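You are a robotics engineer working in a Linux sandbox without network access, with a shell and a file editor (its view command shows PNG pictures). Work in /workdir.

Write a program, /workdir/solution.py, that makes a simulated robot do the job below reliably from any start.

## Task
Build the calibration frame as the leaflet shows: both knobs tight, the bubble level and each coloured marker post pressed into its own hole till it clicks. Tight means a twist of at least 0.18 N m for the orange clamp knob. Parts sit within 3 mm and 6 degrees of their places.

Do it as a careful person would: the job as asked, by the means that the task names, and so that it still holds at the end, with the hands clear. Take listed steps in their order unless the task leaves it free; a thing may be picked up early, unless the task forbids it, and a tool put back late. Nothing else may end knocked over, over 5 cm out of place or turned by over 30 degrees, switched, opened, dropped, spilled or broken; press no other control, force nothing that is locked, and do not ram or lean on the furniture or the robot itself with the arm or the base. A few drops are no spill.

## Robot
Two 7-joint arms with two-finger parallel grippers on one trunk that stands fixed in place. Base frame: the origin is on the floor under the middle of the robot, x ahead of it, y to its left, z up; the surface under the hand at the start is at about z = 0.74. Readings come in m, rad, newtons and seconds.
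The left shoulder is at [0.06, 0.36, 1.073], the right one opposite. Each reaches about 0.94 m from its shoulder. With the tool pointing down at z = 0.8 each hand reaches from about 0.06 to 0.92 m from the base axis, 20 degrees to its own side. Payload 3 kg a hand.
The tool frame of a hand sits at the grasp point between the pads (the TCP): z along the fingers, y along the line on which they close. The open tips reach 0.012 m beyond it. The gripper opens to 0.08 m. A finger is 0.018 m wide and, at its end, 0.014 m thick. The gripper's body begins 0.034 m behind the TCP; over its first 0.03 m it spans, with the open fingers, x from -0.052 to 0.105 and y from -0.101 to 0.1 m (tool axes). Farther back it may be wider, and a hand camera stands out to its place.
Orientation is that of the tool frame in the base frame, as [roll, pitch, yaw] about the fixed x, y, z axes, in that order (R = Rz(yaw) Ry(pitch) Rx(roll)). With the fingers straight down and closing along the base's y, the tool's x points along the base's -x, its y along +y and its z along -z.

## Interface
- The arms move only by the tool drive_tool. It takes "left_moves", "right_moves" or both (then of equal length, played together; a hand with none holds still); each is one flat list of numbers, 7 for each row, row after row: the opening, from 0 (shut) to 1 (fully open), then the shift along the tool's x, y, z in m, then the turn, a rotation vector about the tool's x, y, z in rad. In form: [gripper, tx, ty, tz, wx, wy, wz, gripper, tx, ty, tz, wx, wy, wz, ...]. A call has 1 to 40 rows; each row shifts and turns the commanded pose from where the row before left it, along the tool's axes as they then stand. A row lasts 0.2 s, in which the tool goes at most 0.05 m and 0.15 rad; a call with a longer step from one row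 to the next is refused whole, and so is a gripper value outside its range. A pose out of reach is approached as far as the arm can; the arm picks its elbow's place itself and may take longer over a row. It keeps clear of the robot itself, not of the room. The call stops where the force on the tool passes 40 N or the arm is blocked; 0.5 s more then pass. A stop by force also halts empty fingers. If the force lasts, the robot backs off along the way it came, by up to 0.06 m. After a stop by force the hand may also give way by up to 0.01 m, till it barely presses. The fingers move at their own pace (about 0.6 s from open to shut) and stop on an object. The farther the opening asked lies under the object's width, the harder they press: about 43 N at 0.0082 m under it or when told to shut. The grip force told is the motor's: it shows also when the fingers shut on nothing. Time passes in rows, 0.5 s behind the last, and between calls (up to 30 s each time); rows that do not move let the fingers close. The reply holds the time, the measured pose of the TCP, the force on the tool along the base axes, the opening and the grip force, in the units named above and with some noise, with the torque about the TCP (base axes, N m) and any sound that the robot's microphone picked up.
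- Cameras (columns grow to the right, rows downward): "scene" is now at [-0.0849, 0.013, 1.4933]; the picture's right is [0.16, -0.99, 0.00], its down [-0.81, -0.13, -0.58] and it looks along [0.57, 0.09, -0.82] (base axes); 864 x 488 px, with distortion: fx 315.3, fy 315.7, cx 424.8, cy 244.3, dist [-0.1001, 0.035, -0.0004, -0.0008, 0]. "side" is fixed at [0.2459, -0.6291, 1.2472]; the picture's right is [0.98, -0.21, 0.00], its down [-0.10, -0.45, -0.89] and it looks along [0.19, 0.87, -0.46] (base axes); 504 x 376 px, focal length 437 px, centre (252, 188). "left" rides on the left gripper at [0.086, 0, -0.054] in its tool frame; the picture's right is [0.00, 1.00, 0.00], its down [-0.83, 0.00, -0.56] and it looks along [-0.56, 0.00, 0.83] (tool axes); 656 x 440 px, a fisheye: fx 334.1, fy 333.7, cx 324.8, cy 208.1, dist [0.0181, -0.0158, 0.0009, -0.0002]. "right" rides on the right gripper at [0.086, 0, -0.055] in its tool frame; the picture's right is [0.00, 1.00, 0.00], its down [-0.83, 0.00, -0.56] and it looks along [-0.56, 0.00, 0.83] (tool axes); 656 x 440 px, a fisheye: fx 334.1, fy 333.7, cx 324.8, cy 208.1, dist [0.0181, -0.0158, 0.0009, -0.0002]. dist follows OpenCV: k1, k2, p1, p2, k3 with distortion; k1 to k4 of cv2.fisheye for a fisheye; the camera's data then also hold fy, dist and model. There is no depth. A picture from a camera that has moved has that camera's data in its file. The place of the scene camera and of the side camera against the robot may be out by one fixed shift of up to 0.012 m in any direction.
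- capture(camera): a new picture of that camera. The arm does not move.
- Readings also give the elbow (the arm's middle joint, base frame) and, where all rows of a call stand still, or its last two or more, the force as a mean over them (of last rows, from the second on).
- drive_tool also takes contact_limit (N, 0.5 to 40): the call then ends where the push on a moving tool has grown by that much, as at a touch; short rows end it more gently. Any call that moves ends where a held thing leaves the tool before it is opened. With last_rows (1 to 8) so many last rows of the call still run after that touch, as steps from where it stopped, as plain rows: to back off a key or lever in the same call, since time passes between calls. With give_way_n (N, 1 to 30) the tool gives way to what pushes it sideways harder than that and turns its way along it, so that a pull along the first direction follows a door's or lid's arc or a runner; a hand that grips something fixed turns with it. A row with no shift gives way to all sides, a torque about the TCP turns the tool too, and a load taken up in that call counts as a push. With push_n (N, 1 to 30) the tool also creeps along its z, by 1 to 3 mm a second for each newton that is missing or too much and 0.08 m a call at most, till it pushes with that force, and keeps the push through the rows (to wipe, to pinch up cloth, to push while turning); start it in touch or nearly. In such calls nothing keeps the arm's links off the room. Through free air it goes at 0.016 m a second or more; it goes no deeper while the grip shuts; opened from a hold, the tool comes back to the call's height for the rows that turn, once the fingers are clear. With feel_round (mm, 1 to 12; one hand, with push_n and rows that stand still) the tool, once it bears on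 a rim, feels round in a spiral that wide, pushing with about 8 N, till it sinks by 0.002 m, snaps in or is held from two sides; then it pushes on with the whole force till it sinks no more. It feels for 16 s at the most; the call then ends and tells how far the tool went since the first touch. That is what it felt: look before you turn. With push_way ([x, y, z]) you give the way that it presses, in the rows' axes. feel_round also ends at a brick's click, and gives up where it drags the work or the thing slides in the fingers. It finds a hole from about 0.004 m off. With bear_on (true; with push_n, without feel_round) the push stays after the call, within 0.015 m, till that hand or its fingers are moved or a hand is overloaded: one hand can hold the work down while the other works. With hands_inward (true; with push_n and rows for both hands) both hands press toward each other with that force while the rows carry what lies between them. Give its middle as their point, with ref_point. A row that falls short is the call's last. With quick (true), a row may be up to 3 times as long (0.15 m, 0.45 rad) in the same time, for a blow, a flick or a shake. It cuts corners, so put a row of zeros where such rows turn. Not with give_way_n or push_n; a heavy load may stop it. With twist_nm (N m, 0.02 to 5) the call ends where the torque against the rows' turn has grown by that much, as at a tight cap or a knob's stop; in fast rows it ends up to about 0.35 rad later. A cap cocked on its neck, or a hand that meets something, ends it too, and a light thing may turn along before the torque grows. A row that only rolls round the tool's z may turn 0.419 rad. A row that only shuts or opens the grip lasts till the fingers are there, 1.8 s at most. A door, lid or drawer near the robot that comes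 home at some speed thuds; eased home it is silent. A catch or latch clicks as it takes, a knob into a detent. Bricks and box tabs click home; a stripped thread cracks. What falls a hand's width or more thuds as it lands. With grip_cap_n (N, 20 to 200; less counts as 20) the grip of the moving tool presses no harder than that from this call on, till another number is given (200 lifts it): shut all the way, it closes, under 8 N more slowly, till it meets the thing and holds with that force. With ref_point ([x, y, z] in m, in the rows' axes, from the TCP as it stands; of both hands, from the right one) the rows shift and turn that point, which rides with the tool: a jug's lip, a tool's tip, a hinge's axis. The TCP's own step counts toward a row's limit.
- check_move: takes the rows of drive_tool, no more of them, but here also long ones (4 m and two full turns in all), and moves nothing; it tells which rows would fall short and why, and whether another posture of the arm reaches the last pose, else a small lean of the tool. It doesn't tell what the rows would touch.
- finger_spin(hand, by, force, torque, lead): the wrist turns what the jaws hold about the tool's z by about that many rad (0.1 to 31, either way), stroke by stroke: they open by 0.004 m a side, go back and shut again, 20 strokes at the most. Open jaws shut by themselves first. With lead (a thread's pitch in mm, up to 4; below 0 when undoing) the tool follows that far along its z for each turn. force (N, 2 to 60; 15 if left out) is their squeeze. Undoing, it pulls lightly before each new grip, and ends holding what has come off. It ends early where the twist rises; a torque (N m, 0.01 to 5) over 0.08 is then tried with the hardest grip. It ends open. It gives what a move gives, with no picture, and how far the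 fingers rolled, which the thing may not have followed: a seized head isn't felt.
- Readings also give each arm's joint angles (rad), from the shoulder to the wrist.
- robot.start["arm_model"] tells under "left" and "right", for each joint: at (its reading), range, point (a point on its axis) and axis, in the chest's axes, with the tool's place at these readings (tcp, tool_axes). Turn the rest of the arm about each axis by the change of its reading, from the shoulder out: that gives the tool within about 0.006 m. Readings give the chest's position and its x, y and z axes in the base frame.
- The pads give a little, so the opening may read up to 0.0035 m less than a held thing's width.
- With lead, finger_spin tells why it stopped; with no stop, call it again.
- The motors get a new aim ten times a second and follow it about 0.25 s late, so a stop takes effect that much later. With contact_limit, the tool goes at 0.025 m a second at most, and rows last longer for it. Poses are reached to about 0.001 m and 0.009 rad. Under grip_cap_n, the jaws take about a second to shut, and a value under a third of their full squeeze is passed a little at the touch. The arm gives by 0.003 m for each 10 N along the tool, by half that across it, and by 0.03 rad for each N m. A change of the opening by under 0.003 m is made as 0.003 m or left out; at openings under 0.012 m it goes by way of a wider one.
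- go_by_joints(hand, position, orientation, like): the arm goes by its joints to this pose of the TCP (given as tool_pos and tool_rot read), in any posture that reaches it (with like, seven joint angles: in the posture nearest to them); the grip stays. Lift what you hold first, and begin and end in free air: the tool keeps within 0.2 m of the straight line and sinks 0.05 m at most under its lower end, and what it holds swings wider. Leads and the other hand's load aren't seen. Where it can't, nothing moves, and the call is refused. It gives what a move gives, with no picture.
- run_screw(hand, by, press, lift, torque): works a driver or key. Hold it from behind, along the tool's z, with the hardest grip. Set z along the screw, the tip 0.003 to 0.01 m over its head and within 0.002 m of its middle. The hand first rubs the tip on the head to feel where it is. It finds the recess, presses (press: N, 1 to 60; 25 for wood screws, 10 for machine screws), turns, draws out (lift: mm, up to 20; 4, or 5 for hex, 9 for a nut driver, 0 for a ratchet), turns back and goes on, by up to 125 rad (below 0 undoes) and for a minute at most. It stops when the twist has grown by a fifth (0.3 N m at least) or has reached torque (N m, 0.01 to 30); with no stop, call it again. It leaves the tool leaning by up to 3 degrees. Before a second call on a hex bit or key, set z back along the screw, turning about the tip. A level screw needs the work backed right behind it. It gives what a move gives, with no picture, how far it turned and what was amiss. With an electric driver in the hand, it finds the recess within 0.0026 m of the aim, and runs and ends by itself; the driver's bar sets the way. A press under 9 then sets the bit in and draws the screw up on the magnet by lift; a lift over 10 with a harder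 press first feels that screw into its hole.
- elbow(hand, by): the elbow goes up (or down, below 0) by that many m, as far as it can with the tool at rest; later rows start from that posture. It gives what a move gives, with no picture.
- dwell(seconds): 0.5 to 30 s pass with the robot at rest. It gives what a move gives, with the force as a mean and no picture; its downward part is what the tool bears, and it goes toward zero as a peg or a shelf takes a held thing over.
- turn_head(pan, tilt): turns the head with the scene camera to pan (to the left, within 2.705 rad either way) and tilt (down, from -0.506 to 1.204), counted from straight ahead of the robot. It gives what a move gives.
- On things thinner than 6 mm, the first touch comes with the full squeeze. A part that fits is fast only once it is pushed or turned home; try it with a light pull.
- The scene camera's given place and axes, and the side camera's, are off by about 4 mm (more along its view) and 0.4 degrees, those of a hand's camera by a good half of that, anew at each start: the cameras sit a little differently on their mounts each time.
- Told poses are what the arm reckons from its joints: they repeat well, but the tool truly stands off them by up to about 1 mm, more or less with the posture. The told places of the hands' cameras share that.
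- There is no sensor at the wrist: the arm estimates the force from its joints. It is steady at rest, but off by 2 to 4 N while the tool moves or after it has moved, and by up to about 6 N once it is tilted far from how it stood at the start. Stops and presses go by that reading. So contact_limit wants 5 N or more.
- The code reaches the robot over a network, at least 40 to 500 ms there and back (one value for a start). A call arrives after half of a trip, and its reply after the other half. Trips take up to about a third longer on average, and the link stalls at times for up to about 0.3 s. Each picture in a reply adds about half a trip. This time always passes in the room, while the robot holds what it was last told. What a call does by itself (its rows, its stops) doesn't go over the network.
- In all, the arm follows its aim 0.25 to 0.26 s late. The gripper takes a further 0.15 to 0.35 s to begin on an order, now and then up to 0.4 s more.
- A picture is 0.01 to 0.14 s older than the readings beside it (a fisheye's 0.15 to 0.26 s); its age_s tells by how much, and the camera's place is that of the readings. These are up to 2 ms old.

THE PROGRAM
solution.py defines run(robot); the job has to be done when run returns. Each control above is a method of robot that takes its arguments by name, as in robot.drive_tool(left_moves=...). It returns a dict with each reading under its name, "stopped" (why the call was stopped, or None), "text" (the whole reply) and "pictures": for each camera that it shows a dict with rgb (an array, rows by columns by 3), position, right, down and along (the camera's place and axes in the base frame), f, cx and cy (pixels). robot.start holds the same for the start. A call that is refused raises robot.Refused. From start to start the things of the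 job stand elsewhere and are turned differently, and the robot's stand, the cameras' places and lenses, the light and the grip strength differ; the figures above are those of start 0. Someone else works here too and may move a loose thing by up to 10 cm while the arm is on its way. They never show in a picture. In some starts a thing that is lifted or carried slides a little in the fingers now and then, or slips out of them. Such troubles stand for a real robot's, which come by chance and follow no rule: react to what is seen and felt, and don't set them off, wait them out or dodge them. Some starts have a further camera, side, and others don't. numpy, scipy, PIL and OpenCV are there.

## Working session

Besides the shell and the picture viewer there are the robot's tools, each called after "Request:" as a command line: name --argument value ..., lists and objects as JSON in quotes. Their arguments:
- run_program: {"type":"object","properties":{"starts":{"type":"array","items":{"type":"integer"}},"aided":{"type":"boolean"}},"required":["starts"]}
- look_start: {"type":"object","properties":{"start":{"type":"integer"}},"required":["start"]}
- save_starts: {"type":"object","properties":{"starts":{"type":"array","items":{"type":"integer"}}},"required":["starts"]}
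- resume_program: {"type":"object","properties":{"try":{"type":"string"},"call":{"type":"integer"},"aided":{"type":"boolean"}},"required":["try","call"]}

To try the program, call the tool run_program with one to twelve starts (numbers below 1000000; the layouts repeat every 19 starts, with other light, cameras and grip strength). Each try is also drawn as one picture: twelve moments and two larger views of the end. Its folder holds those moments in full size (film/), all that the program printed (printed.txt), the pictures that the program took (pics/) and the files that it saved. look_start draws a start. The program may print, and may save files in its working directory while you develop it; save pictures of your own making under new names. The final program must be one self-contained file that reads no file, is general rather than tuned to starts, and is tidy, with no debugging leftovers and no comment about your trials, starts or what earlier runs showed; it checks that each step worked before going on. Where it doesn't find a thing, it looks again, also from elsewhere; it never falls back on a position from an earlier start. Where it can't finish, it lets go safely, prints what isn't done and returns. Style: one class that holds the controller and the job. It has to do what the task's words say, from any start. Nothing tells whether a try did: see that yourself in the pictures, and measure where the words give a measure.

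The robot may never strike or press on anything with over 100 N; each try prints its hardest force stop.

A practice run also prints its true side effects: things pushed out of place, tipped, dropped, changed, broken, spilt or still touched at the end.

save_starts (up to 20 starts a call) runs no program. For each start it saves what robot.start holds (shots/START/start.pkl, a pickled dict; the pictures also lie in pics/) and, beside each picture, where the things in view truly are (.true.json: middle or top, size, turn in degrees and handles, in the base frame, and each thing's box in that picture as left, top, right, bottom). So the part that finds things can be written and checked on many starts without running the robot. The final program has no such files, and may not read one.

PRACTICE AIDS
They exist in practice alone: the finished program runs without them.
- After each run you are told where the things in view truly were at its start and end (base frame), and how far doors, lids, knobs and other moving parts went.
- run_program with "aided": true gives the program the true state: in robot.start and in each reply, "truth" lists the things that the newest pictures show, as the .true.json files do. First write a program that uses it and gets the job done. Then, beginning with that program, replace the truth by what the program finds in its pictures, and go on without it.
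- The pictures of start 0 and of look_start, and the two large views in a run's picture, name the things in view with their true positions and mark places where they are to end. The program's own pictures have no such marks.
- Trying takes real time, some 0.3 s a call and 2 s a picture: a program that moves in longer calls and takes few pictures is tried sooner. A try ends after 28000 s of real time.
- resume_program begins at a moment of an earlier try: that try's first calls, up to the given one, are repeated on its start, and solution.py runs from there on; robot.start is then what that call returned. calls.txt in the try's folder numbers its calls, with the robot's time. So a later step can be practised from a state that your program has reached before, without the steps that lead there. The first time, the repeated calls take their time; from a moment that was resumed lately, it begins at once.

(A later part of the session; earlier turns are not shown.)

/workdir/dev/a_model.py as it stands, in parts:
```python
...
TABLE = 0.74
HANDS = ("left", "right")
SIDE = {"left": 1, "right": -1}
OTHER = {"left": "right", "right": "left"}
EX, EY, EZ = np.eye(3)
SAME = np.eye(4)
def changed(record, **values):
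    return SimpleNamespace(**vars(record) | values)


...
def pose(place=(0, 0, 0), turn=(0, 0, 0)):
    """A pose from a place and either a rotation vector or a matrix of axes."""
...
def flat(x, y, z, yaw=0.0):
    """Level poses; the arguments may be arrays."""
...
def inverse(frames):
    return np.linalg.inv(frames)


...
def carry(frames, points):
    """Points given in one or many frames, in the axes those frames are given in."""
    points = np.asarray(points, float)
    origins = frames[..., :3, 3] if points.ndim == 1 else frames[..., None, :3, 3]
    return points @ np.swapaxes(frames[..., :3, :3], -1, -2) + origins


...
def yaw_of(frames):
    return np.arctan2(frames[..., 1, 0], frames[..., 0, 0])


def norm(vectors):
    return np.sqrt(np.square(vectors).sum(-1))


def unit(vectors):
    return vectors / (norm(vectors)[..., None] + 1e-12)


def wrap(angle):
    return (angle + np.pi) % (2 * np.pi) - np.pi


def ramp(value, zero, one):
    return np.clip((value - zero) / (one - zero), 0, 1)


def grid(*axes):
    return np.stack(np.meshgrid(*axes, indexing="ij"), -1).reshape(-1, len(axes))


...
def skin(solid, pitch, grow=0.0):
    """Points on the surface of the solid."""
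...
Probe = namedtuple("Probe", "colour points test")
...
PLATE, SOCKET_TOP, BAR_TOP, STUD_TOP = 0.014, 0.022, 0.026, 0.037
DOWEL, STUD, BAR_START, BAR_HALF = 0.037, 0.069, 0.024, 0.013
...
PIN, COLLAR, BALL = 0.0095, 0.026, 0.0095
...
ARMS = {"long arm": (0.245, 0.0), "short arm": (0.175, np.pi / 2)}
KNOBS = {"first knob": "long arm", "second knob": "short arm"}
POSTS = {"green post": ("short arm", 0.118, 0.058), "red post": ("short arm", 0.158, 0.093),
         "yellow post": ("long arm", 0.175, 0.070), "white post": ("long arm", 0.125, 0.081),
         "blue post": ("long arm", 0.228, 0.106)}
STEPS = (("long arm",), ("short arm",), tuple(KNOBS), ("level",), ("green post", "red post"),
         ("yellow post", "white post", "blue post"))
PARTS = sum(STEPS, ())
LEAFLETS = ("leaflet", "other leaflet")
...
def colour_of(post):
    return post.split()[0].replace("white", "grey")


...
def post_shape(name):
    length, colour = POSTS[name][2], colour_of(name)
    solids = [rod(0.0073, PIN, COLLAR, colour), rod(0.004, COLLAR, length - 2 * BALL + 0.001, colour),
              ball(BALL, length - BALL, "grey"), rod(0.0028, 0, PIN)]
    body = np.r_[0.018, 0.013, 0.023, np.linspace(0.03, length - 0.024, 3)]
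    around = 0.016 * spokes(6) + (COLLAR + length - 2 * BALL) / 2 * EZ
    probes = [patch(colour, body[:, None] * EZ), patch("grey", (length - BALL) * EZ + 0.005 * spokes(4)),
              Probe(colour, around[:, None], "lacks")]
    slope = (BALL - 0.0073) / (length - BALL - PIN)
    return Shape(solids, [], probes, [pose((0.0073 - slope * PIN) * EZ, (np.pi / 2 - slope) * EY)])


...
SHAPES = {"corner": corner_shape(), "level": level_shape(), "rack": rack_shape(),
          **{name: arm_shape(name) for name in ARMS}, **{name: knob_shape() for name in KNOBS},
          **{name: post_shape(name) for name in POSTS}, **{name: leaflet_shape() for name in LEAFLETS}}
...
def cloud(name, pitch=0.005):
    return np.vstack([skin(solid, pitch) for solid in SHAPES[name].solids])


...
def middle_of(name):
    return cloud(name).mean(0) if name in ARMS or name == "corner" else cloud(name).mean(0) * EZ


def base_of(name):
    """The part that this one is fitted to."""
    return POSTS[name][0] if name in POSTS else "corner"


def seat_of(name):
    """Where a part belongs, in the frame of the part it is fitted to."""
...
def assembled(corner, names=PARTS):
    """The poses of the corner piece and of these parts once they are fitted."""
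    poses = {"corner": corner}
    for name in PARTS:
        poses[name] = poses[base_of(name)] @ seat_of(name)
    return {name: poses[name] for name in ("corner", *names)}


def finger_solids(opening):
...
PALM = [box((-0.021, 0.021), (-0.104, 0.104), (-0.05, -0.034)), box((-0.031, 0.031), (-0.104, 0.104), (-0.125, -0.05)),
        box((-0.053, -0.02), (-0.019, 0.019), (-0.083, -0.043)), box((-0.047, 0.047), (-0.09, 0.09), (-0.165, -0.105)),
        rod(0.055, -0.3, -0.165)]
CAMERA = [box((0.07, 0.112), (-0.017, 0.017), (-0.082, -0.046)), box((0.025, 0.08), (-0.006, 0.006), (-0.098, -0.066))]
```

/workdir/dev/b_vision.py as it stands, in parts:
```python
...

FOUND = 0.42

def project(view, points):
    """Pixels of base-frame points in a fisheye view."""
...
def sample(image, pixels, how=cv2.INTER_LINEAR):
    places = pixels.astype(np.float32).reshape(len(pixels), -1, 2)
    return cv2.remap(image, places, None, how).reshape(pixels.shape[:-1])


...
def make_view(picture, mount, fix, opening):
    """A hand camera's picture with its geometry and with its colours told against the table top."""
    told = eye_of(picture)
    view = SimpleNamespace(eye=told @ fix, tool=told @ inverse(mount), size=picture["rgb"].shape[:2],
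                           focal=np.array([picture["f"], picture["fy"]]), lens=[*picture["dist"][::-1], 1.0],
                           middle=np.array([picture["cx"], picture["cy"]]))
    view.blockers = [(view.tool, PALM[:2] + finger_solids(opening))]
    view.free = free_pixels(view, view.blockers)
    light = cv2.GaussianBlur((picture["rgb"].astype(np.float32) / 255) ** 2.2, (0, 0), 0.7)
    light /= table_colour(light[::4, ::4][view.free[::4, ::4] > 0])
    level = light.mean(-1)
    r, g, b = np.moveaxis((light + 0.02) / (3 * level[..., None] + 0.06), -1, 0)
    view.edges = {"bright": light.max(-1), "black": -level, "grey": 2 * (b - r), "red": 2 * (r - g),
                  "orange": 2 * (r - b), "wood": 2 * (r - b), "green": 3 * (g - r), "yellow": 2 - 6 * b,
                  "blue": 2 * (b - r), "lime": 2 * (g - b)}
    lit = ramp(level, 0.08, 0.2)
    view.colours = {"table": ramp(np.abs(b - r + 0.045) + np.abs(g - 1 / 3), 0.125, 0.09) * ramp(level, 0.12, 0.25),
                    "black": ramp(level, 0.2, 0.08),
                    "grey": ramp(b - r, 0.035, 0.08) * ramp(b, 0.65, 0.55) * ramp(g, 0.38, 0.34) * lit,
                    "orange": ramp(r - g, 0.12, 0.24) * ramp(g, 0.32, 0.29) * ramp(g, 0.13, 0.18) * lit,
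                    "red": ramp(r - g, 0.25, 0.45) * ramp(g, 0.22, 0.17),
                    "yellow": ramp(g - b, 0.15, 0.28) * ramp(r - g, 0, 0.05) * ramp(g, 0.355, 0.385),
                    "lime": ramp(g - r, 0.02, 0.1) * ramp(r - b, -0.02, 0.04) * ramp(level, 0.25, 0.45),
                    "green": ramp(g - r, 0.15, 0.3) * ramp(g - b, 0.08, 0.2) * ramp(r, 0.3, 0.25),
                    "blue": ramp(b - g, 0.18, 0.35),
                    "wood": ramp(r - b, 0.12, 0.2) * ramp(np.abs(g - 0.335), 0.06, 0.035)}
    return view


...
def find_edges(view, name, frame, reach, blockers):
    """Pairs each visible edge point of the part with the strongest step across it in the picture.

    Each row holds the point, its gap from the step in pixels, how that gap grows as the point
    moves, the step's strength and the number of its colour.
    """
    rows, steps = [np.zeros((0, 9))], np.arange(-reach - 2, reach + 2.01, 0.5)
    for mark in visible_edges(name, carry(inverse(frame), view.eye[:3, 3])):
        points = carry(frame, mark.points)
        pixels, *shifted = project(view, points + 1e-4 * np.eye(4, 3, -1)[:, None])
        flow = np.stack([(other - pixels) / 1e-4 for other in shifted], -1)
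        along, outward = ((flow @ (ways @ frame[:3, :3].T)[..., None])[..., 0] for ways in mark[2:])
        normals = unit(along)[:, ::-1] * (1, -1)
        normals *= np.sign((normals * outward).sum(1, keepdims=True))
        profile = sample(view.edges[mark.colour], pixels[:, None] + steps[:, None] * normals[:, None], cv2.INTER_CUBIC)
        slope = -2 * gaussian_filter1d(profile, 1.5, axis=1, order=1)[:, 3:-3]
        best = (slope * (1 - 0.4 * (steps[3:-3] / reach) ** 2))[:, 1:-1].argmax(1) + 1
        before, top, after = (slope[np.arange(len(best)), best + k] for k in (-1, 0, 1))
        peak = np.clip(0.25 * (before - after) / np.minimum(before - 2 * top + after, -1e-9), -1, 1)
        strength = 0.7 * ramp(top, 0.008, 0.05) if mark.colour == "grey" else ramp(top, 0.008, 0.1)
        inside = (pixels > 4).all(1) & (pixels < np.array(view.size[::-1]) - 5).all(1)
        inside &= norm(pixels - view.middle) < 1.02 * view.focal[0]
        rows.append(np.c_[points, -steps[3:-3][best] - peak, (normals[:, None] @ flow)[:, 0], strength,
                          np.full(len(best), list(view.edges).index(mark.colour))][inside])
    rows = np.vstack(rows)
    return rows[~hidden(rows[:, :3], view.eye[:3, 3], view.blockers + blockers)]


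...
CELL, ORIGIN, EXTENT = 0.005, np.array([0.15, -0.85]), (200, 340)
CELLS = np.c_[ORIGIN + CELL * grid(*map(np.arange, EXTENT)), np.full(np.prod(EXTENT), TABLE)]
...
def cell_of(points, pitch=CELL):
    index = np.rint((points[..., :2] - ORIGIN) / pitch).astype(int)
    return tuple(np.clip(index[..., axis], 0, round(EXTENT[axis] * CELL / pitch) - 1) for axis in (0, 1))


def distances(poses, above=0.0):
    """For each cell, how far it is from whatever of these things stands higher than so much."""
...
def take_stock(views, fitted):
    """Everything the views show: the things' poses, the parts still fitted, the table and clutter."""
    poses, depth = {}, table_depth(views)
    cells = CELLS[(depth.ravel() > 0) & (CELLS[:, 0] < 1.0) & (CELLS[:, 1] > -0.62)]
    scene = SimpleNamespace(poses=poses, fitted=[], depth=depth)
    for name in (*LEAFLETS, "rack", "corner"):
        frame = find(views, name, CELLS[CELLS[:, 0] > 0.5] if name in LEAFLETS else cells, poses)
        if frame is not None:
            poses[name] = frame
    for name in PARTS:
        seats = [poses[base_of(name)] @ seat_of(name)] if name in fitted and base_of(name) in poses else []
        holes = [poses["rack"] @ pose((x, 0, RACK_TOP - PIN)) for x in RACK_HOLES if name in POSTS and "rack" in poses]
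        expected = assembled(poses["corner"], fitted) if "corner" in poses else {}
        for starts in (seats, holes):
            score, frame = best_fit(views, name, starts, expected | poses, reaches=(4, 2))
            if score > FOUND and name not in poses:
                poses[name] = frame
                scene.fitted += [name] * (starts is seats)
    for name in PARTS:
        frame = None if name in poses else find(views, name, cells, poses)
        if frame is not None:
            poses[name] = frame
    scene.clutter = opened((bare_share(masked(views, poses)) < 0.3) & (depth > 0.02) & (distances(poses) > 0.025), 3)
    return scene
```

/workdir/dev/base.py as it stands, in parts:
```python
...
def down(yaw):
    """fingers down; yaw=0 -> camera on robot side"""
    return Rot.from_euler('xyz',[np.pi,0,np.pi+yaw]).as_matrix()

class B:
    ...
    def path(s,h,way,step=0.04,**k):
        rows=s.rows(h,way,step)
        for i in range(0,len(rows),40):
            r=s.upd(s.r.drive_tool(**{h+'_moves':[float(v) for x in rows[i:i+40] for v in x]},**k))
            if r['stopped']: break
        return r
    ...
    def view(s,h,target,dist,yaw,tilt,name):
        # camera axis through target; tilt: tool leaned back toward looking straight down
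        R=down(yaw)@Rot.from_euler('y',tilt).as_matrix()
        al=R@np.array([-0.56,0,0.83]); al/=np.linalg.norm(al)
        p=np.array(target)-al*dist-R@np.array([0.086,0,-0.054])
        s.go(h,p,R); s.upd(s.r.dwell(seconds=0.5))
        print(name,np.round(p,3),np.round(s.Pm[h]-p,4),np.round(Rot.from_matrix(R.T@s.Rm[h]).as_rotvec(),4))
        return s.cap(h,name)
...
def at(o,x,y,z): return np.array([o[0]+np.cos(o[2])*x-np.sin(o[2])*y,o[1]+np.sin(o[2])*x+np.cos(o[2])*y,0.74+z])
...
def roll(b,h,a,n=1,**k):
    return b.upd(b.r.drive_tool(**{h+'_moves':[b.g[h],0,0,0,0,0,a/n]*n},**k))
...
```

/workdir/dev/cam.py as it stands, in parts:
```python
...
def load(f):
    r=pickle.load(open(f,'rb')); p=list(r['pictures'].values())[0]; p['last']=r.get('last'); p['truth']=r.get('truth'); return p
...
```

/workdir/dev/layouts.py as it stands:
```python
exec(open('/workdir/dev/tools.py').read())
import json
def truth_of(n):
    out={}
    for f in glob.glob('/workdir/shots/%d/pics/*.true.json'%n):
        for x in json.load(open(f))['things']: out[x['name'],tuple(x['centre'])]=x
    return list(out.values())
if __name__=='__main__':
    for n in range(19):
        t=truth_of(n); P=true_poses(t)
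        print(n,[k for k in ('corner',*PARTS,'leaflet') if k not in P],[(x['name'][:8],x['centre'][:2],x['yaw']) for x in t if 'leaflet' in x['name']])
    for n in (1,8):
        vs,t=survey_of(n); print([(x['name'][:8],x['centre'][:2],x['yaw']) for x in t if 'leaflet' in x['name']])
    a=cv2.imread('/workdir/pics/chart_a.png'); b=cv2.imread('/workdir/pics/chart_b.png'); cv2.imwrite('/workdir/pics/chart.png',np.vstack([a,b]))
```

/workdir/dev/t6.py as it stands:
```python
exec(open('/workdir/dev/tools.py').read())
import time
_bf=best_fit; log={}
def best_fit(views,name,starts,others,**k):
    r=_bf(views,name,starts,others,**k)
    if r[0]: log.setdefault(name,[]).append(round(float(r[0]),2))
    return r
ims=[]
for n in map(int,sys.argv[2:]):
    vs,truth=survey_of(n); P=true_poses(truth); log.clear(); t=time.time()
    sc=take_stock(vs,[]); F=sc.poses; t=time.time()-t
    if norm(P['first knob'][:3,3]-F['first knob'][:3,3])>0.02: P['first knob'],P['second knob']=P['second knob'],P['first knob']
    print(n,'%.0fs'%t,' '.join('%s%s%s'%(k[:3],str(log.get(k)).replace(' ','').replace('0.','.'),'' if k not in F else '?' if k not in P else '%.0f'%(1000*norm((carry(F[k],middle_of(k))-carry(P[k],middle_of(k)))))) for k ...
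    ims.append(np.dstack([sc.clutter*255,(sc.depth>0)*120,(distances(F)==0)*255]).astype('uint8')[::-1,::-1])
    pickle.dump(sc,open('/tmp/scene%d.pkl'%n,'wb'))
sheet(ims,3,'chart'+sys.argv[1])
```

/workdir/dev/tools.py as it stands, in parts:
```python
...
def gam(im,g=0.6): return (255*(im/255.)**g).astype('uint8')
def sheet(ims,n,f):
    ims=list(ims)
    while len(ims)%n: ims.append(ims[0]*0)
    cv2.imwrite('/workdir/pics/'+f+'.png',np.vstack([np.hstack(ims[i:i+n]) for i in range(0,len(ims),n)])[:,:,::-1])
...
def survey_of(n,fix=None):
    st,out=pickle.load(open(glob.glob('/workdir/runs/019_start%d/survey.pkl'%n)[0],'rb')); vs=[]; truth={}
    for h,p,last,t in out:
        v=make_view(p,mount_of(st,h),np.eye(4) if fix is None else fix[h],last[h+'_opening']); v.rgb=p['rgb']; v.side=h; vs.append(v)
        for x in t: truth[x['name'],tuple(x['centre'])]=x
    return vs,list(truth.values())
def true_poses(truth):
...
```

View /workdir/pics/chart.png

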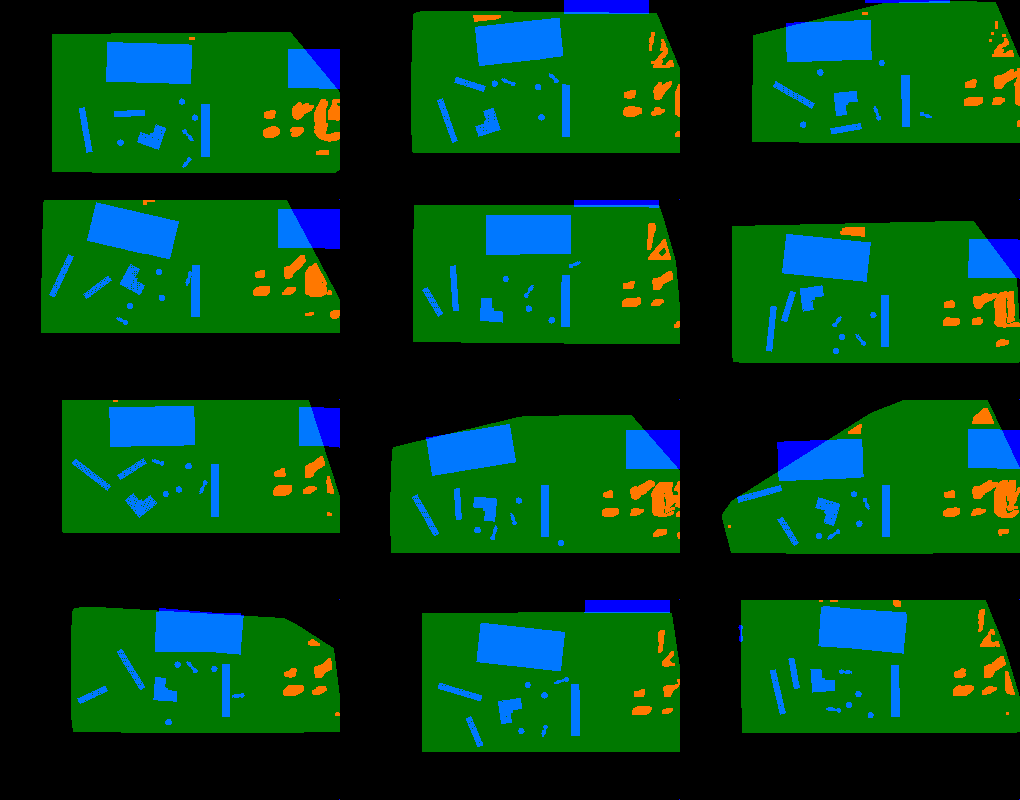

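```bash
cd /workdir; cat > dev/t5.py <<'E'
exec(open('/workdir/dev/tools.py').read())
ims=[]
for n in (0,1,7,8,9,10):
    vs,t=survey_of(n); P=true_poses(t)
    for k in (6,7,8):
        v=vs[k]; c=project(v,carry(P['white post'],0.04*EZ)).astype(int)
        def crop(a): return cv2.resize(cv2.getRectSubPix(a,(80,80),tuple(map(float,c))),None,fx=3,fy=3,interpolation=cv2.INTER_CUBIC)[::-1,::-1]
        ims.append(crop(gam(v.rgb))); ims.append(crop(np.dstack([v.colours['table']*255,v.colours['grey']*255,np.clip(v.edges['bright']*128,0,255)]).astype('uint8')))
        u=project(v,carry(P['white post'],np.array([0.018,0.04,0.0715])[:,None]*EZ))
        print(n,k,np.round(sample(v.edges['grey'],u[None])/2,2),np.round(-sample(v.edges['black'],u[None]),2),end='; ')
    print()
sheet(ims,6,'x')
E
python dev/t5.py
```

```text
0 6 [[ 0.07 -0.06  0.2 ]] [[0.48 0.56 1.5 ]]; 0 7 [[ 0.09 -0.08  0.18]] [[0.51 0.35 1.17]]; 0 8 [[0.13 0.09 0.2 ]] [[1.06 0.99 1.53]]; 
1 6 [[0.03 0.11 0.18]] [[0.37 0.5  0.5 ]]; 1 7 [[-0.02 -0.05  0.18]] [[0.27 0.47 1.09]]; 1 8 [[0.07 0.06 0.14]] [[0.4  0.41 0.51]]; 
7 6 [[ 0.09 -0.02  0.2 ]] [[0.54 0.58 1.16]]; 7 7 [[0.07 0.02 0.2 ]] [[0.52 0.65 1.23]]; 7 8 [[0.11 0.02 0.19]] [[0.61 0.5  1.03]]; 
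8 6 [[0.05 0.06 0.18]] [[0.43 0.74 1.18]]; 8 7 [[0.02 0.07 0.18]] [[0.35 0.84 1.44]]; 8 8 [[0.05 0.03 0.16]] [[0.4  0.48 0.84]]; 
9 6 [[-0.02 -0.01  0.16]] [[0.24 0.37 0.77]]; 9 7 [[ 0.06 -0.    0.15]] [[0.43 0.34 0.62]]; 9 8 [[0.07 0.01 0.13]] [[0.59 0.5  0.82]]; 
10 6 [[0.11 0.08 0.16]] [[0.87 0.85 0.67]]; 10 7 [[0.11 0.04 0.16]] [[0.86 0.65 1.15]]; 10 8 [[0.09 0.03 0.16]] [[0.39 0.46 0.6 ]]; 
```

View /workdir/pics/x.png

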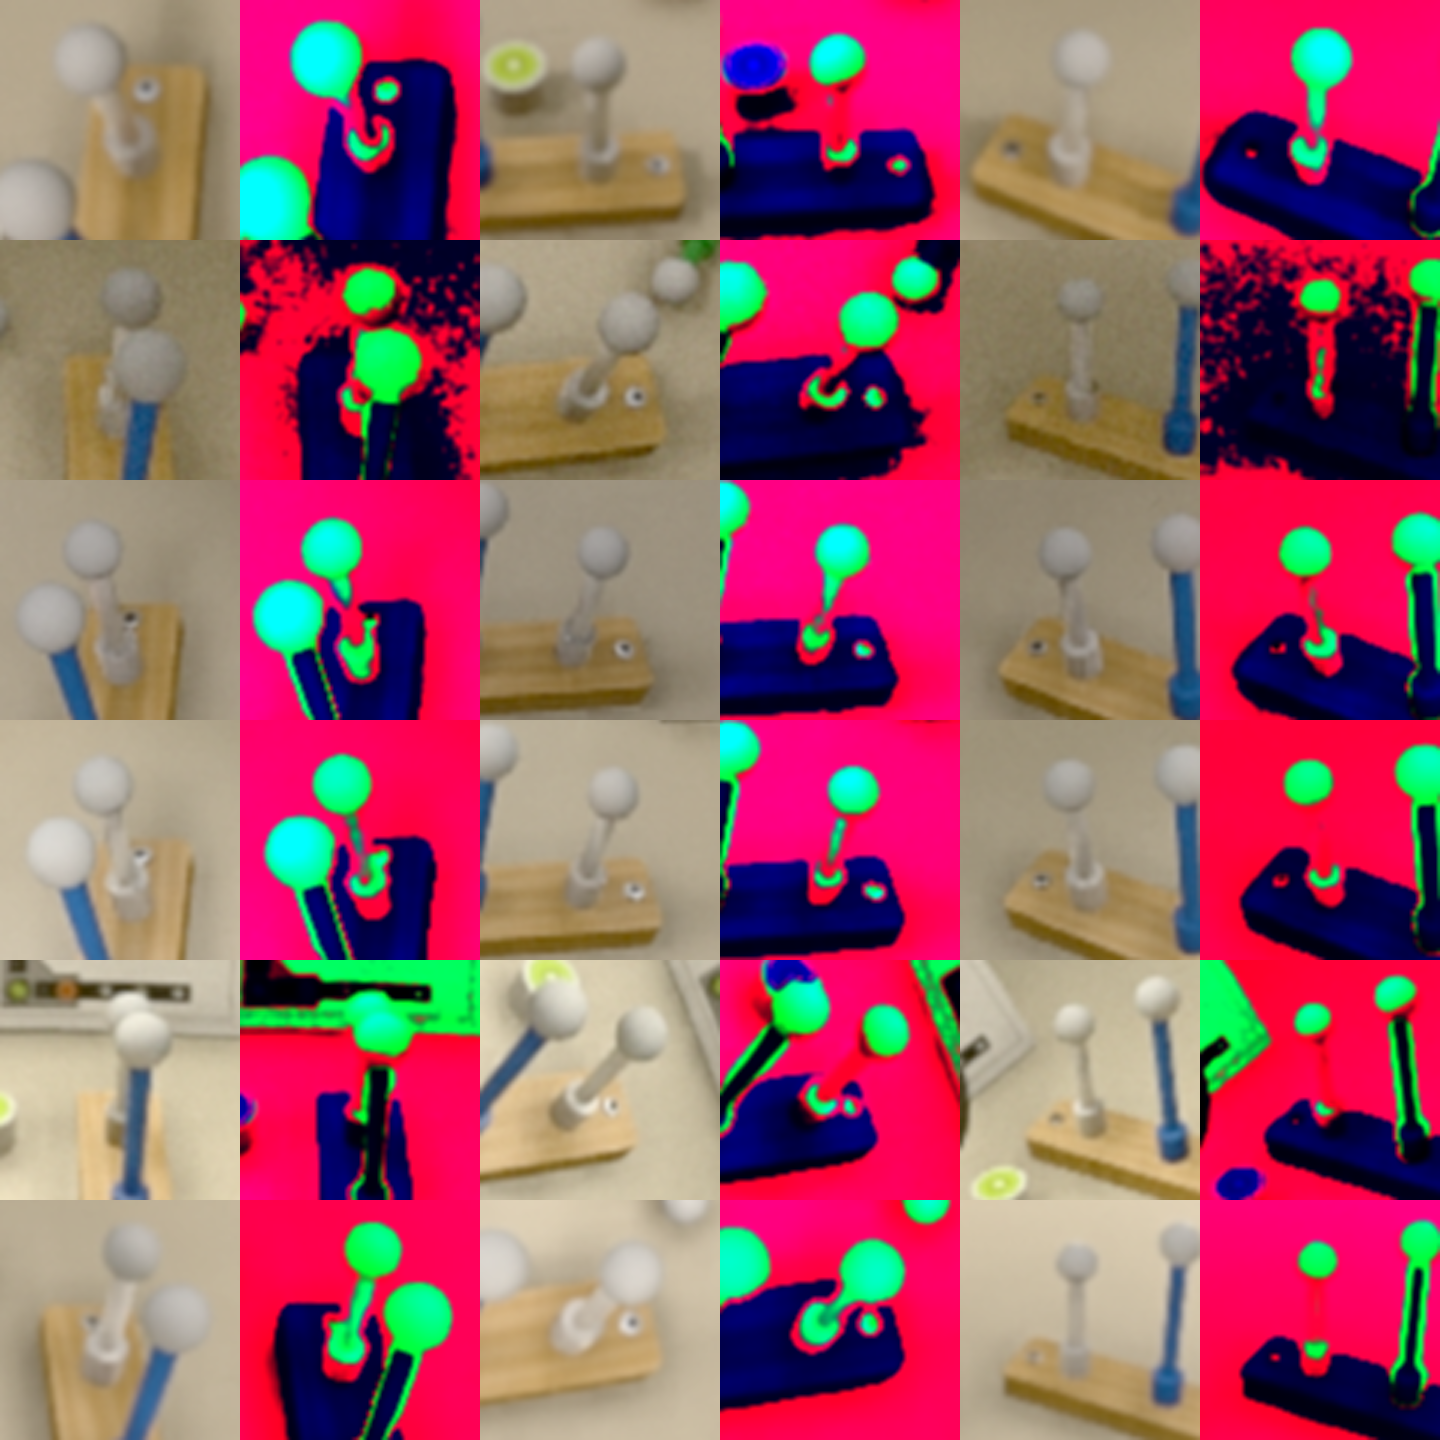

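```bash
cd /workdir; python - <<'E'
s=open('dev/b_vision.py').read()
s=s.replace('''"blue": 2 * (b - r), "lime": 2 * (g - b)}''','''"blue": 2 * (b - r), "lime": 2 * (g - b), "white": 2 * (b - r) + 1.5 * np.minimum(level, 0.3)}''')
s=s.replace('''0.06, 0.035)}
    return view''','''0.06, 0.035)}
    view.colours["white"] = np.maximum(view.colours["grey"], 0.65 * view.colours["table"])
    return view''')
s=s.replace("FOUND = 0.42","FOUND = 0.38")
s=s.replace("CELLS[CELLS[:, 0] > 0.5] if name in LEAFLETS","CELLS[np.abs(CELLS[:, 0] - 0.8) < 0.22] if name in LEAFLETS")
s=s.replace('''if mark.colour == "grey" else''','''if mark.colour in ("grey", "white") else''')
open('dev/b_vision.py','w').write(s)
s=open('dev/a_model.py').read()
s=s.replace('''post.split()[0].replace("white", "grey")''','''post.split()[0]''')
s=s.replace('''Probe(colour, around[:, None], "lacks")''','''Probe(colour.replace("white", "grey"), around[:, None], "lacks")''')
open('dev/a_model.py','w').write(s)
E
cat > dev/c_plan.py <<'E'


# ---------------------------------------------------------------- grips

Grip = namedtuple("Grip", "tools width fits cost")
Plan = namedtuple("Plan", "cost picker pick width placer place")

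DOWN = pose(turn=np.pi * EY)
SPINS = np.arange(24) * np.pi / 12
TILTS = (0.0, 0.26, -0.26, 0.52, -0.44, 0.78)
STROKE_SPINS = 4
PLAY, WIDEST = 0.014, 0.08
NO_PLAN = Plan(np.inf, None, None, None, None, None)


def low_tools(x, floor, yaws, tilt):
    """Tool poses that pinch above x with the fingertips at the floor's height."""
    height = floor + 0.004 * np.cos(tilt) + 0.009 * abs(np.sin(tilt))
    return flat(x, 0, height, yaws) @ DOWN @ pose(turn=tilt * EY) @ pose(-0.008 * EZ)


def lying_grips(name):
    """A lying post is handed over by its collar; any other grip serves to lay it elsewhere."""
    length, level = POSTS[name][2], inverse(SHAPES[name].rests[0])
    places = [(0.0145, yaw, 0.0146) for yaw in (0, np.pi)]
    places += [(length - BALL, yaw + off, 2 * BALL) for yaw in (0, np.pi) for off in (0, -0.4, 0.4)]
    places += [(length / 2, yaw, length) for yaw in (-np.pi / 2, np.pi / 2) if length + PLAY < WIDEST]
    return [Grip(level @ low_tools(x, 0.0015, [yaw], tilt), width, k == 0 and tilt == 0, abs(tilt) + 0.1 * k)
            for k, (x, yaw, width) in enumerate(places) for tilt in TILTS]


def upright_grips(name):
    """An upright post is held by its stem under the ball, or by the ball if the stem is too short."""
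    ball_height = POSTS[name][2] - BALL
    height, width, tilts = ball_height - 0.021, 0.008, TILTS[:5]
    if height - 0.0085 < COLLAR:
        height, width, tilts = ball_height, 2 * BALL, TILTS[:1]
    return [Grip(flat(0, 0, height, SPINS) @ DOWN @ pose(turn=tilt * EY) @ pose(-0.0035 * EZ), width, True, 4 * abs(tilt))
            for tilt in tilts]


@lru_cache(None)
def grips_of(name, upright=True):
    """The ways to hold a part: tool poses in its frame that differ only by a spin of a round part."""
    if name in POSTS:
        return upright_grips(name) if upright else lying_grips(name)
    if name == "corner":
        return [Grip(low_tools(0, PLATE + 0.0012, [yaw], tilt), 0.037, True, 8 * abs(tilt))
                for yaw in (-np.pi / 4, 3 * np.pi / 4) for tilt in TILTS[:4]]
    if name in ARMS:
        return [Grip(low_tools(x, PLATE + 0.0012, [yaw], tilt), 2 * BAR_HALF, x < 0.09 and abs(tilt) < 0.6, 3 * abs(tilt))
                for x in (0.078, 0.125) for yaw in (0, np.pi) for tilt in TILTS]
    floor, width = (0.0135, 0.026) if name == "level" else (0.0025, 0.0274)
    return [Grip(low_tools(0, 0.0025 if tilt else floor, SPINS, tilt), width, tilt == 0, abs(tilt)) for tilt in TILTS]


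def is_upright(frame):
    return frame[2, 2] > 0.7


def clear_opening(name, width):
    """How wide the jaws open to come down round a part."""
    return max(width, 2 * BALL * (name in POSTS and width < 0.01)) + PLAY


# ---------------------------------------------------------------- reach and clearance

FINE = 0.0025
CLUTTER_HEIGHT = 0.08
SHOULDERS = {hand: np.array([0.06, 0.36 * SIDE[hand], 1.073]) for hand in HANDS}
PARKED = {hand: pose((0.3, 0.55 * SIDE[hand], 1.1)) @ DOWN for hand in HANDS}


def posture(hand, tools):
    """For tool poses: the distance from shoulder to wrist, the last joint's twist and the tool's heading."""
    along = tools[..., :3, 2]
    arm = tools[..., :3, 3] - 0.207 * along - SHOULDERS[hand]
    outward = arm * (1, 1, 0)
    outward = unit(outward - along * (outward * along).sum(-1, keepdims=True))
    twist = np.arctan2(*(-(outward * tools[..., :3, axis]).sum(-1) for axis in (1, 0)))
    twist = wrap(twist + SIDE[hand] * np.pi / 4)
    return norm(arm - 0.088 * outward), twist, twist + np.arctan2(arm[..., 1], arm[..., 0])


@lru_cache(None)
def hand_cloud(opening):
    fingers = [skin(solid, 0.007) for solid in finger_solids(opening)]
    return np.vstack(fingers + [skin(solid, 0.02, 0.003) for solid in PALM + CAMERA])


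def relief(scene, without=()):
    """Two height maps of what stands on the table: with a narrow and with a wide margin."""
    heights = np.kron(scene.clutter, np.full((2, 2), CLUTTER_HEIGHT)).astype(np.float32)
    for name, frame in scene.poses.items():
        if name not in without:
            points = carry(frame, cloud(name))
            np.maximum.at(heights, cell_of(points, FINE), (points[:, 2] - TABLE).astype(np.float32))
    return [TABLE + cv2.dilate(heights + np.float32(above) * (heights > 0), cv2.getStructuringElement(shape, (size, size)))
            for shape, size, above in ((cv2.MORPH_RECT, 3, 0.001), (cv2.MORPH_ELLIPSE, 11, 0.006))]


def intrusion(heights, frames, points):
    """How deep the points of each frame reach into the height map."""
    points = carry(frames, points)
    return (heights[cell_of(points, FINE)] - points[..., 2]).max(-1)


def effort(scene, maps, hand, tools, opening, watched=None):
    """What speaks against each tool pose; infinite where the hand can't get there."""
    stretch, twist, _ = posture(hand, tools)
    cost = 2 * ramp(stretch, 0.66, 0.708) + (twist / 2.6) ** 4 + ramp(-SIDE[hand] * tools[:, 1, 3], 0, 0.3)
    cost[(np.abs(stretch - 0.504) > 0.204) | (np.abs(twist) > 2.6)] = np.inf
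    for heights, penalty in zip(maps, (np.inf, 1.5)):
        possible = np.flatnonzero(np.isfinite(cost))
        cost[possible[intrusion(heights, tools[possible], hand_cloud(opening)) > 0]] += penalty
    if watched is not None:
        sight = watched + np.linspace(0.1, 1, 20)[:, None, None] * (carry(tools, (0.086, 0, -0.075)) - watched)
        cost += (maps[1][cell_of(sight, FINE)] > sight[..., 2]).any(0)
    for tried_hand, tried in scene.failures:
        if tried_hand == hand:
            cost += 3 * ((norm(tools[:, :3, 3] - tried[:3, 3]) < 0.02) & (norm(tools[:, :3, 0] - tried[:3, 0]) < 0.4))
    return cost


def best_tool(scene, maps, hand, name, frame, grip, sweep=0):
    """The cost and the best spin of a grip on a part at this pose, with room to turn by so many spins."""
    watched = carry(frame, 0.02 * EZ if name in POSTS else middle_of(name) + 0.01 * EZ)
    costs = effort(scene, maps, hand, frame @ grip.tools, clear_opening(name, grip.width), watched)
    costs = np.mean([np.roll(costs, k) for k in range(sweep + 1)], 0)
    return costs.min(), grip.tools[costs.argmin()]


# ---------------------------------------------------------------- plans

def cheapest(plans):
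    return min([NO_PLAN, *plans], key=lambda plan: plan.cost)


def picks_of(scene, name, fitting=False):
    """The feasible ways to take a part from where it is, as (cost, hand, grip, tool)."""
    frame, maps = scene.poses[name], relief(scene, [name])
    for grip, hand in product(grips_of(name, is_upright(frame)), HANDS):
        if grip.fits or not fitting:
            cost, tool = best_tool(scene, maps, hand, name, frame, grip)
            if np.isfinite(cost):
                yield cost + grip.cost, hand, grip, tool


def plan_carry(scene, name, picks, goal, without=(), sweep=0):
    """The best way to bring a part to the goal; a post changes hands if it has to stand up or lie down."""
    maps, plans = relief(scene, [name, *without]), []
    for pick_cost, picker, grip, pick in picks:
        placer, final = picker, grip
        if is_upright(goal) != is_upright(scene.poses[name]):
            placer, final = OTHER[picker], grips_of(name, is_upright(goal))[0]
        cost, place = best_tool(scene, maps, placer, name, goal, final, sweep)
        plans.append(Plan(pick_cost + cost, picker, pick, grip.width, placer, place))
    return cheapest(plans)


def plan_fit(scene, name, picks=None):
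    """The best way to bring a part straight to its seat."""
    picks = picks_of(scene, name, fitting=True) if picks is None else picks
    seat = scene.poses[base_of(name)] @ seat_of(name)
    return plan_carry(scene, name, picks, seat, ("corner", KNOBS.get(name)), STROKE_SPINS * (name in KNOBS))


def with_pose(scene, poses):
    return changed(scene, poses=scene.poses | poses)


def best_apart(states, costs, count, apart):
    """The cheapest (x, y, yaw) states that are not close to each other."""
    for _ in range(count):
        if np.isfinite(costs.min()):
            state = states[costs.argmin()]
            near = norm(states[:, :2] - state[:2]) + 0.15 * np.abs(wrap(states[:, 2] - state[2])) < apart
            yield costs.min(), state
            costs = np.where(near, np.inf, costs)


def plan_aside(scene, name, picks):
    """A free place on the table from which a part can be fitted, and the way to lay it there."""
    rest, whole = SHAPES[name].rests[0], assembled(scene.site)
    others = {other: frame for other, frame in scene.poses.items() if other != name}
    room = np.minimum.reduce([distances(others), distances(whole), scene.depth - 0.02,
                              CELL * distance_transform_edt(scene.clutter == 0)])
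    states = grid(np.arange(0.3, 0.85, 0.02), np.arange(-0.5, 0.6, 0.02), SPINS[::3 if name in (*ARMS, *POSTS) else 24])
    frames = flat(states[:, 0], states[:, 1], TABLE, states[:, 2]) @ rest
    free, middles = room[cell_of(carry(frames, cloud(name, 0.03)))].min(1), carry(frames, middle_of(name))
    tall = distances(others | whole, 0.05)[cell_of(middles)]
    costs = np.where(free < 0.025, np.inf, 3 * ramp(free, 0.06, 0.025) + 2 * ramp(tall, 0.13, 0.05) + strain(middles))
    costs += 2 * norm(middles - scene.poses[name][:3, 3])
    options, built = [(NO_PLAN, None)], {part: whole[part] for part in ("corner", *PARTS[:PARTS.index(name)])}
    for cost, (x, y, yaw) in best_apart(states, costs, 24, 0.07):
        spot = flat(x, y, TABLE, yaw) @ rest
        plan = plan_carry(scene, name, picks, spot)
        if np.isfinite(plan.cost):
            onward = min(plan_fit(with_pose(scene, built | {name: spot}), name).cost, 20)
            options.append((plan._replace(cost=cost + plan.cost + onward), spot))
    return min(options, key=lambda option: option[0].cost)


def strain(points):
    """How hard it is for the farther of the two hands to get to the points."""
    farther = np.max([norm((points - shoulder)[..., :2]) for shoulder in SHOULDERS.values()], 0)
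    return np.square(ramp(farther, 0.62, 1.02)) * 4


def plan_tightening(scene):
    """One hand holds the long arm's end while the other turns the knobs: (cost, holder, hold, tools by knob)."""
    options, arm = [(np.inf, None, None, None)], scene.poses["long arm"]
    holds = np.vstack([low_tools(0.228, PLATE + 0.0012, [yaw], tilt)
                       for yaw, tilt in ((0, 0.44), (0, 0.7), (np.pi, -0.26), (np.pi, -0.44), (0, -0.44), (np.pi, 0.7))])
    maps, share = relief(scene, ("corner", *ARMS, *KNOBS)), np.linspace(0, 1, 20)[:, None]
    for holder in HANDS:
        turner = OTHER[holder]
        turns = {knob: best_tool(scene, maps, turner, knob, scene.poses[knob], grips_of(knob)[0], STROKE_SPINS)
                 for knob in KNOBS}
        lanes = cKDTree(np.vstack([(1 - share) * scene.poses[knob][:2, 3] + share * end[:2] for knob in KNOBS
                                   for end in (SHOULDERS[turner], PARKED[turner][:2, 3])]))
        for hold, cost in zip(holds, effort(scene, maps, holder, arm @ holds, 2 * BAR_HALF + PLAY)):
            forearm = (1 - share) * carry(arm @ hold, -0.22 * EZ) + share * SHOULDERS[holder]
            gap = min(lanes.query(carry(arm @ hold, hand_cloud(0.04))[::3, :2])[0].min() - 0.12,
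                      lanes.query(forearm[:, :2])[0].min() - 0.17)
            if gap > 0:
                cost += 2 * ramp(gap, 0.02, 0) + sum(turn[0] for turn in turns.values())
                options.append((cost, holder, hold, {knob: turn[1] for knob, turn in turns.items()}))
    return min(options, key=lambda option: option[0])


@lru_cache(None)
def footprint(name):
    """Points in the corner's frame that must be clear of this part before it is its turn."""
    earlier = assembled(SAME, [arm for arm in ARMS if PARTS.index(arm) < PARTS.index(name)])
    points = [carry(frame, cloud(part, 0.02)) for part, frame in earlier.items()]
    jaws = grid((0.07, 0.085, 0.228), (-0.04, -0.027, 0.027, 0.04), [0])
    points += [carry(earlier[arm], jaws[jaws[:, 0] < ARMS[arm][0]]) for arm in ARMS if arm in earlier]
    return np.unique(np.round(np.vstack(points) * (1, 1, 0), 3), axis=0)


def in_the_way(scene, name, sites, margin):
    """Whether a loose part lies where the frame is to be, for each of these poses of the corner."""
    return distances({name: scene.poses[name]})[cell_of(carry(sites, footprint(name)))].min(-1) < margin


def site_cost(scene, site):
    """What it takes to build the frame with the corner at this pose, step by step."""
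    cost, whole = 0.0, assembled(site)
    blocking = [name for name in PARTS if in_the_way(scene, name, site, 0.018)]
    aside = {name: pose((2, 2, TABLE)) for name in blocking}
    if not np.allclose(site, scene.poses["corner"]):
        cost += plan_carry(with_pose(scene, aside), "corner", picks_of(scene, "corner"), site).cost
    scene = with_pose(scene, aside | {"corner": site})
    for name in PARTS:
        direct = plan_fit(scene, name).cost
        if np.isinf(direct) and (name in blocking or any(picks_of(scene, name))):
            anyhow = [(0, hand, grips_of(name)[0], SAME) for hand in HANDS]
            standing = name in POSTS and name not in blocking and is_upright(scene.poses[name])
            direct = plan_fit(with_pose(scene, {name: aside.get(name, pose((2, 2, TABLE)))}), name, anyhow).cost + 4 + 8 * standing
        cost += direct
        scene = with_pose(scene, {name: whole[name]})
        if name == "second knob":
            cost += plan_tightening(scene)[0]
        if np.isinf(cost):
            break
    return cost


def plan_site(scene):
    """Where to put the corner piece so that the frame can be built with the least trouble."""
    corner = scene.poses["corner"]
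    states = np.vstack([[*corner[:2, 3], yaw_of(corner)], grid(np.arange(0.32, 0.8, 0.015), np.arange(-0.15, 0.45, 0.015), SPINS)])
    sites = flat(states[:, 0], states[:, 1], TABLE, states[:, 2])
    fixed = {name: frame for name, frame in scene.poses.items() if name in (*LEAFLETS, "rack")}
    room = np.minimum.reduce([distances(fixed), scene.depth - 0.01, CELL * distance_transform_edt(scene.clutter == 0)])
    work = carry(sites, np.array([frame[:3, 3] for name, frame in assembled(SAME).items() if name not in ARMS]))
    costs = strain(work).sum(1) / 2 + ramp(distances(scene.poses, 0.07)[cell_of(work)], 0.13, 0.06).sum(1)
    costs += 3 * ramp(np.abs(np.cos(states[:, 2])), 0.6, 1) + 3 * norm(states[:, :2] - corner[:2, 3])
    costs[room[cell_of(carry(sites, footprint("level")))].min(1) < 0.02] = np.inf
    keep = np.isfinite(costs)
    for name in PARTS:
        costs[keep] += 4 * in_the_way(scene, name, sites[keep], 0.018)
    costs[0] -= 1
    best = (np.inf, None)
    for rank, (_, (x, y, yaw)) in enumerate(best_apart(states, costs, 60, 0.045)):
        if rank >= 12 and np.isfinite(best[0]):
            break
        site = corner if (x, y) == tuple(corner[:2, 3]) else flat(x, y, TABLE, yaw)
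        best = min(best, (site_cost(scene, site) + 3 * norm(site[:3, 3] - corner[:3, 3]), site), key=lambda entry: entry[0])
    return best
E
sed -i 's/"green post", "red post"),$/"green post", "red post"),/; s/("yellow post", "white post", "blue post"))/("yellow post", "blue post", "white post"))/' dev/a_model.py
cat > dev/t7.py <<'E'
exec(open('/workdir/dev/layouts.py').read().split("if __name__")[0])
import time,os
def scene_of(n):
    if os.path.exists('/tmp/scene%d.pkl'%n):
        sc=pickle.load(open('/tmp/scene%d.pkl'%n,'rb'))
    else:
        P=true_poses(truth_of(n)); top=np.zeros(EXTENT,bool)
        x0=P['rack'][0,3]-0.215
        top=((CELLS[:,0]>x0)&(CELLS[:,1]<0.58)).reshape(EXTENT)
        if 'leaflet' not in P: P['leaflet']=flat(x0+0.45,0.05,TABLE)@SHAPES['leaflet'].rests[0]
        sc=SimpleNamespace(poses=P,fitted=[],depth=CELL*distance_transform_edt(top),clutter=np.zeros(EXTENT,np.uint8))
    sc.failures=[]
    return sc
def picture(sc,site):
    im=np.dstack([sc.clutter*255,(sc.depth>0)*90,(distances(sc.poses)==0)*255]).astype('uint8')
    if site is not None: im[distances(assembled(site))==0,0]=255
    return cv2.resize(np.ascontiguousarray(im[20:170,50:300][::-1,::-1]),None,fx=1.3,fy=1.3)
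if __name__=='__main__':
  ims=[]
  for n in map(int,sys.argv[2:]):
    sc=scene_of(n); t=time.time(); cost,site=plan_site(sc); t=time.time()-t; ims.append(picture(sc,site))
    if site is None: print(n,'NONE'); continue
    out=[]; sc.site=site; whole=assembled(site)
    def aside(name):
        global sc
        p,spot=plan_aside(sc,name,list(picks_of(sc,name))); out.append('ASIDE %s %s %.1f'%(name[:6],p.picker and p.picker[0],p.cost))
        if spot is not None: sc=with_pose(sc,{name:spot})
    for name in PARTS:
        if in_the_way(sc,name,site,0.012): aside(name)
    p=plan_carry(sc,'corner',picks_of(sc,'corner'),site); out.append('cor %s %.1f'%(p.picker and p.picker[0],p.cost)); sc=with_pose(sc,{'corner':site})
    for name in PARTS:
        p=plan_fit(sc,name)
        if np.isinf(p.cost): aside(name); p=plan_fit(sc,name)
        out.append('%s %s%s %.1f'%(name[:3],p.picker and p.picker[0],p.placer and p.placer[0],p.cost)); sc=with_pose(sc,{name:whole[name]})
        if name=='second knob': r=plan_tightening(sc); out.append('hold %s %.1f'%(r[1] and r[1][0],r[0]))
    print(n,'%.0fs %.1f'%(t,cost),np.round([*site[:2,3],yaw_of(site)],2),', '.join(out))
  sheet(ims,5,'sites'+sys.argv[1])
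E
python dev/t6.py a 0 1 2 3 4 5 > /tmp/a.txt & python dev/t6.py b 6 7 8 9 10 11 > /tmp/b.txt; wait; cat /tmp/a.txt /tmp/b.txt | grep -o "^[0-9]* \|whi[^ ]*\|oth[^ ]*" | tr '\n' ' '
python dev/t7.py a 0 1 2 3 4 5 6 7 8 9 > /tmp/a.txt & python dev/t7.py b 10 11 12 13 14 15 16 17 18 > /tmp/b.txt; wait; cat /tmp/a.txt /tmp/b.txt
```

```text
0  whi[.47]1 oth[.81]? 1  whi[.46]2 oth[.33] 2  whi[.37,.39]783 oth[.38] 3  whi[.55]3 oth[.81]? 4  whi[.6]4 oth[.93]? 5  whi[.6]3 oth[.84]? 6  whi[.64]4 oth[.81]? 7  whi[.38,.45]236 oth[.63]? 8  whi[.37,.24] oth[.83]? 9  whi[.46]2 oth[.77]? 10  whi[.68]2 oth[.9]? 11  whi[.63]2 oth[.93]? 0 2s 13.5 [ 0.4   0.18 -1.57] cor l 0.0, lon ll 0.6, sho ll 0.3, fir ll 0.0, sec ll 0.2, hold r 1.1, ASIDE level r 2.6, lev ll 1.5, gre rl 0.6, red ll 0.6, ASIDE yellow r 0.8, yel rl 0.0, blu rr 0.0, whi rr 0.2
1 3s 10.4 [ 0.46  0.06 -1.57] cor l 0.0, lon ll 0.4, sho ll 0.2, fir rr 0.0, sec rr 0.2, hold r 1.1, lev ll 1.5, ASIDE green  r 3.0, gre rl 0.0, red rr 0.2, yel lr 2.5, blu rr 0.0, whi rr 0.0
2 3s 15.3 [0.65 0.04 1.83] cor l 0.0, lon ll 0.0, sho ll 0.2, fir ll 0.7, sec ll 0.0, hold l 1.6, ASIDE level r 2.8, lev rr 1.7, gre rl 0.0, red rr 0.0, yel rl 0.6, blu rr 2.6, ASIDE white  l 3.8, whi rl 0.3
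3 NONE
4 3s 10.2 [ 0.52  0.07 -1.57] cor l 0.1, lon ll 0.5, sho ll 0.3, fir rr 0.0, sec rr 0.3, hold r 1.1, lev ll 2.8, ASIDE green  r 4.3, gre lr 0.3, red rr 0.5, yel rl 0.4, blu rr 0.0, whi rr 0.0
5 3s 13.2 [0.67 0.06 2.36] cor l 0.0, lon ll 1.5, sho ll 0.5, fir ll 0.0, ASIDE second r 3.0, sec rr 0.0, hold l 1.5, lev ll 1.5, gre rl 1.8, red rr 0.0, yel rl 0.7, blu rr 0.7, whi rr 0.5
6 3s 15.9 [ 0.55  0.18 -1.31] cor l 0.0, lon ll 0.2, sho ll 1.1, fir rr 0.4, ASIDE second r 2.2, sec ll 0.0, hold r 1.1, lev ll 1.5, ASIDE green  l 5.2, gre rl 1.6, red ll 3.0, yel rl 0.1, blu rr 0.0, whi rr 0.2
7 NONE
10 NONE
11 2s 16.4 [ 0.56  0.18 -1.57] ASIDE yellow r 2.9, cor l 0.1, lon ll 0.5, sho ll 0.6, fir ll 0.2, sec ll 0.0, hold r 1.1, lev ll 1.9, ASIDE green  l 1.8, gre rl 0.0, red ll 3.4, yel rl 0.3, blu rr 0.0, whi rr 0.2
12 2s 8.4 [0.55 0.01 1.57] cor l 0.0, lon ll 0.2, sho ll 0.2, fir ll 0.0, sec rr 0.1, hold l 1.4, lev rr 3.1, gre lr 1.6, red rr 0.1, yel lr 0.7, blu ll 0.4, whi rr 0.5
13 2s 14.3 [ 0.5   0.21 -1.57] cor l 0.3, lon ll 1.0, sho ll 0.4, fir ll 0.0, sec ll 0.1, hold r 1.1, lev ll 1.5, ASIDE green  r 2.4, gre rl 0.0, red ll 1.3, ASIDE yellow r 5.4, yel rl 0.1, blu rr 0.0, whi rr 0.3
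14 2s 15.5 [ 0.5   0.15 -1.57] ASIDE second l 2.2, cor l 0.4, lon ll 0.0, sho ll 0.0, fir ll 0.1, sec ll 0.0, hold r 2.6, lev ll 1.5, gre lr 1.0, red ll 1.3, ASIDE yellow r 0.9, yel lr 0.0, blu rr 0.0, whi rr 0.1
15 2s 15.9 [0.7  0.01 1.57] cor l 1.7, lon ll 1.5, sho ll 0.1, fir ll 0.1, sec ll 0.0, hold l 2.8, lev ll 1.5, ASIDE green  r 1.6, gre lr 0.1, red rr 0.1, yel rl 1.9, blu ll 0.4, whi ll 1.1
16 3s 8.4 [ 0.58  0.18 -2.09] cor l 0.1, lon ll 0.6, sho ll 0.0, fir ll 0.0, sec ll 0.0, hold r 1.1, lev ll 1.5, ASIDE green  r 0.5, gre rl 0.0, red ll 0.6, yel rl 0.1, blu rr 0.0, whi rr 0.2
17 3s 9.0 [ 0.59 -0.11  1.57] cor r 0.0, lon ll 0.6, sho ll 0.5, fir rr 0.0, sec rr 0.0, hold l 1.1, lev rr 1.5, gre lr 0.6, red rr 0.0, ASIDE yellow r 3.5, yel lr 0.2, blu rr 0.4, whi rr 0.1
18 NONETraceback (most recent call last):
  File "/workdir/dev/t7.py", line 21, in <module>
    sc=scene_of(n); t=time.time(); cost,site=plan_site(sc); t=time.time()-t; ims.append(picture(sc,site))
                                             ~~~~~~~~~^^^^
  File "<string>", line 1016, in plan_site
  File "<string>", line 977, in in_the_way
KeyError: 'white post'
```

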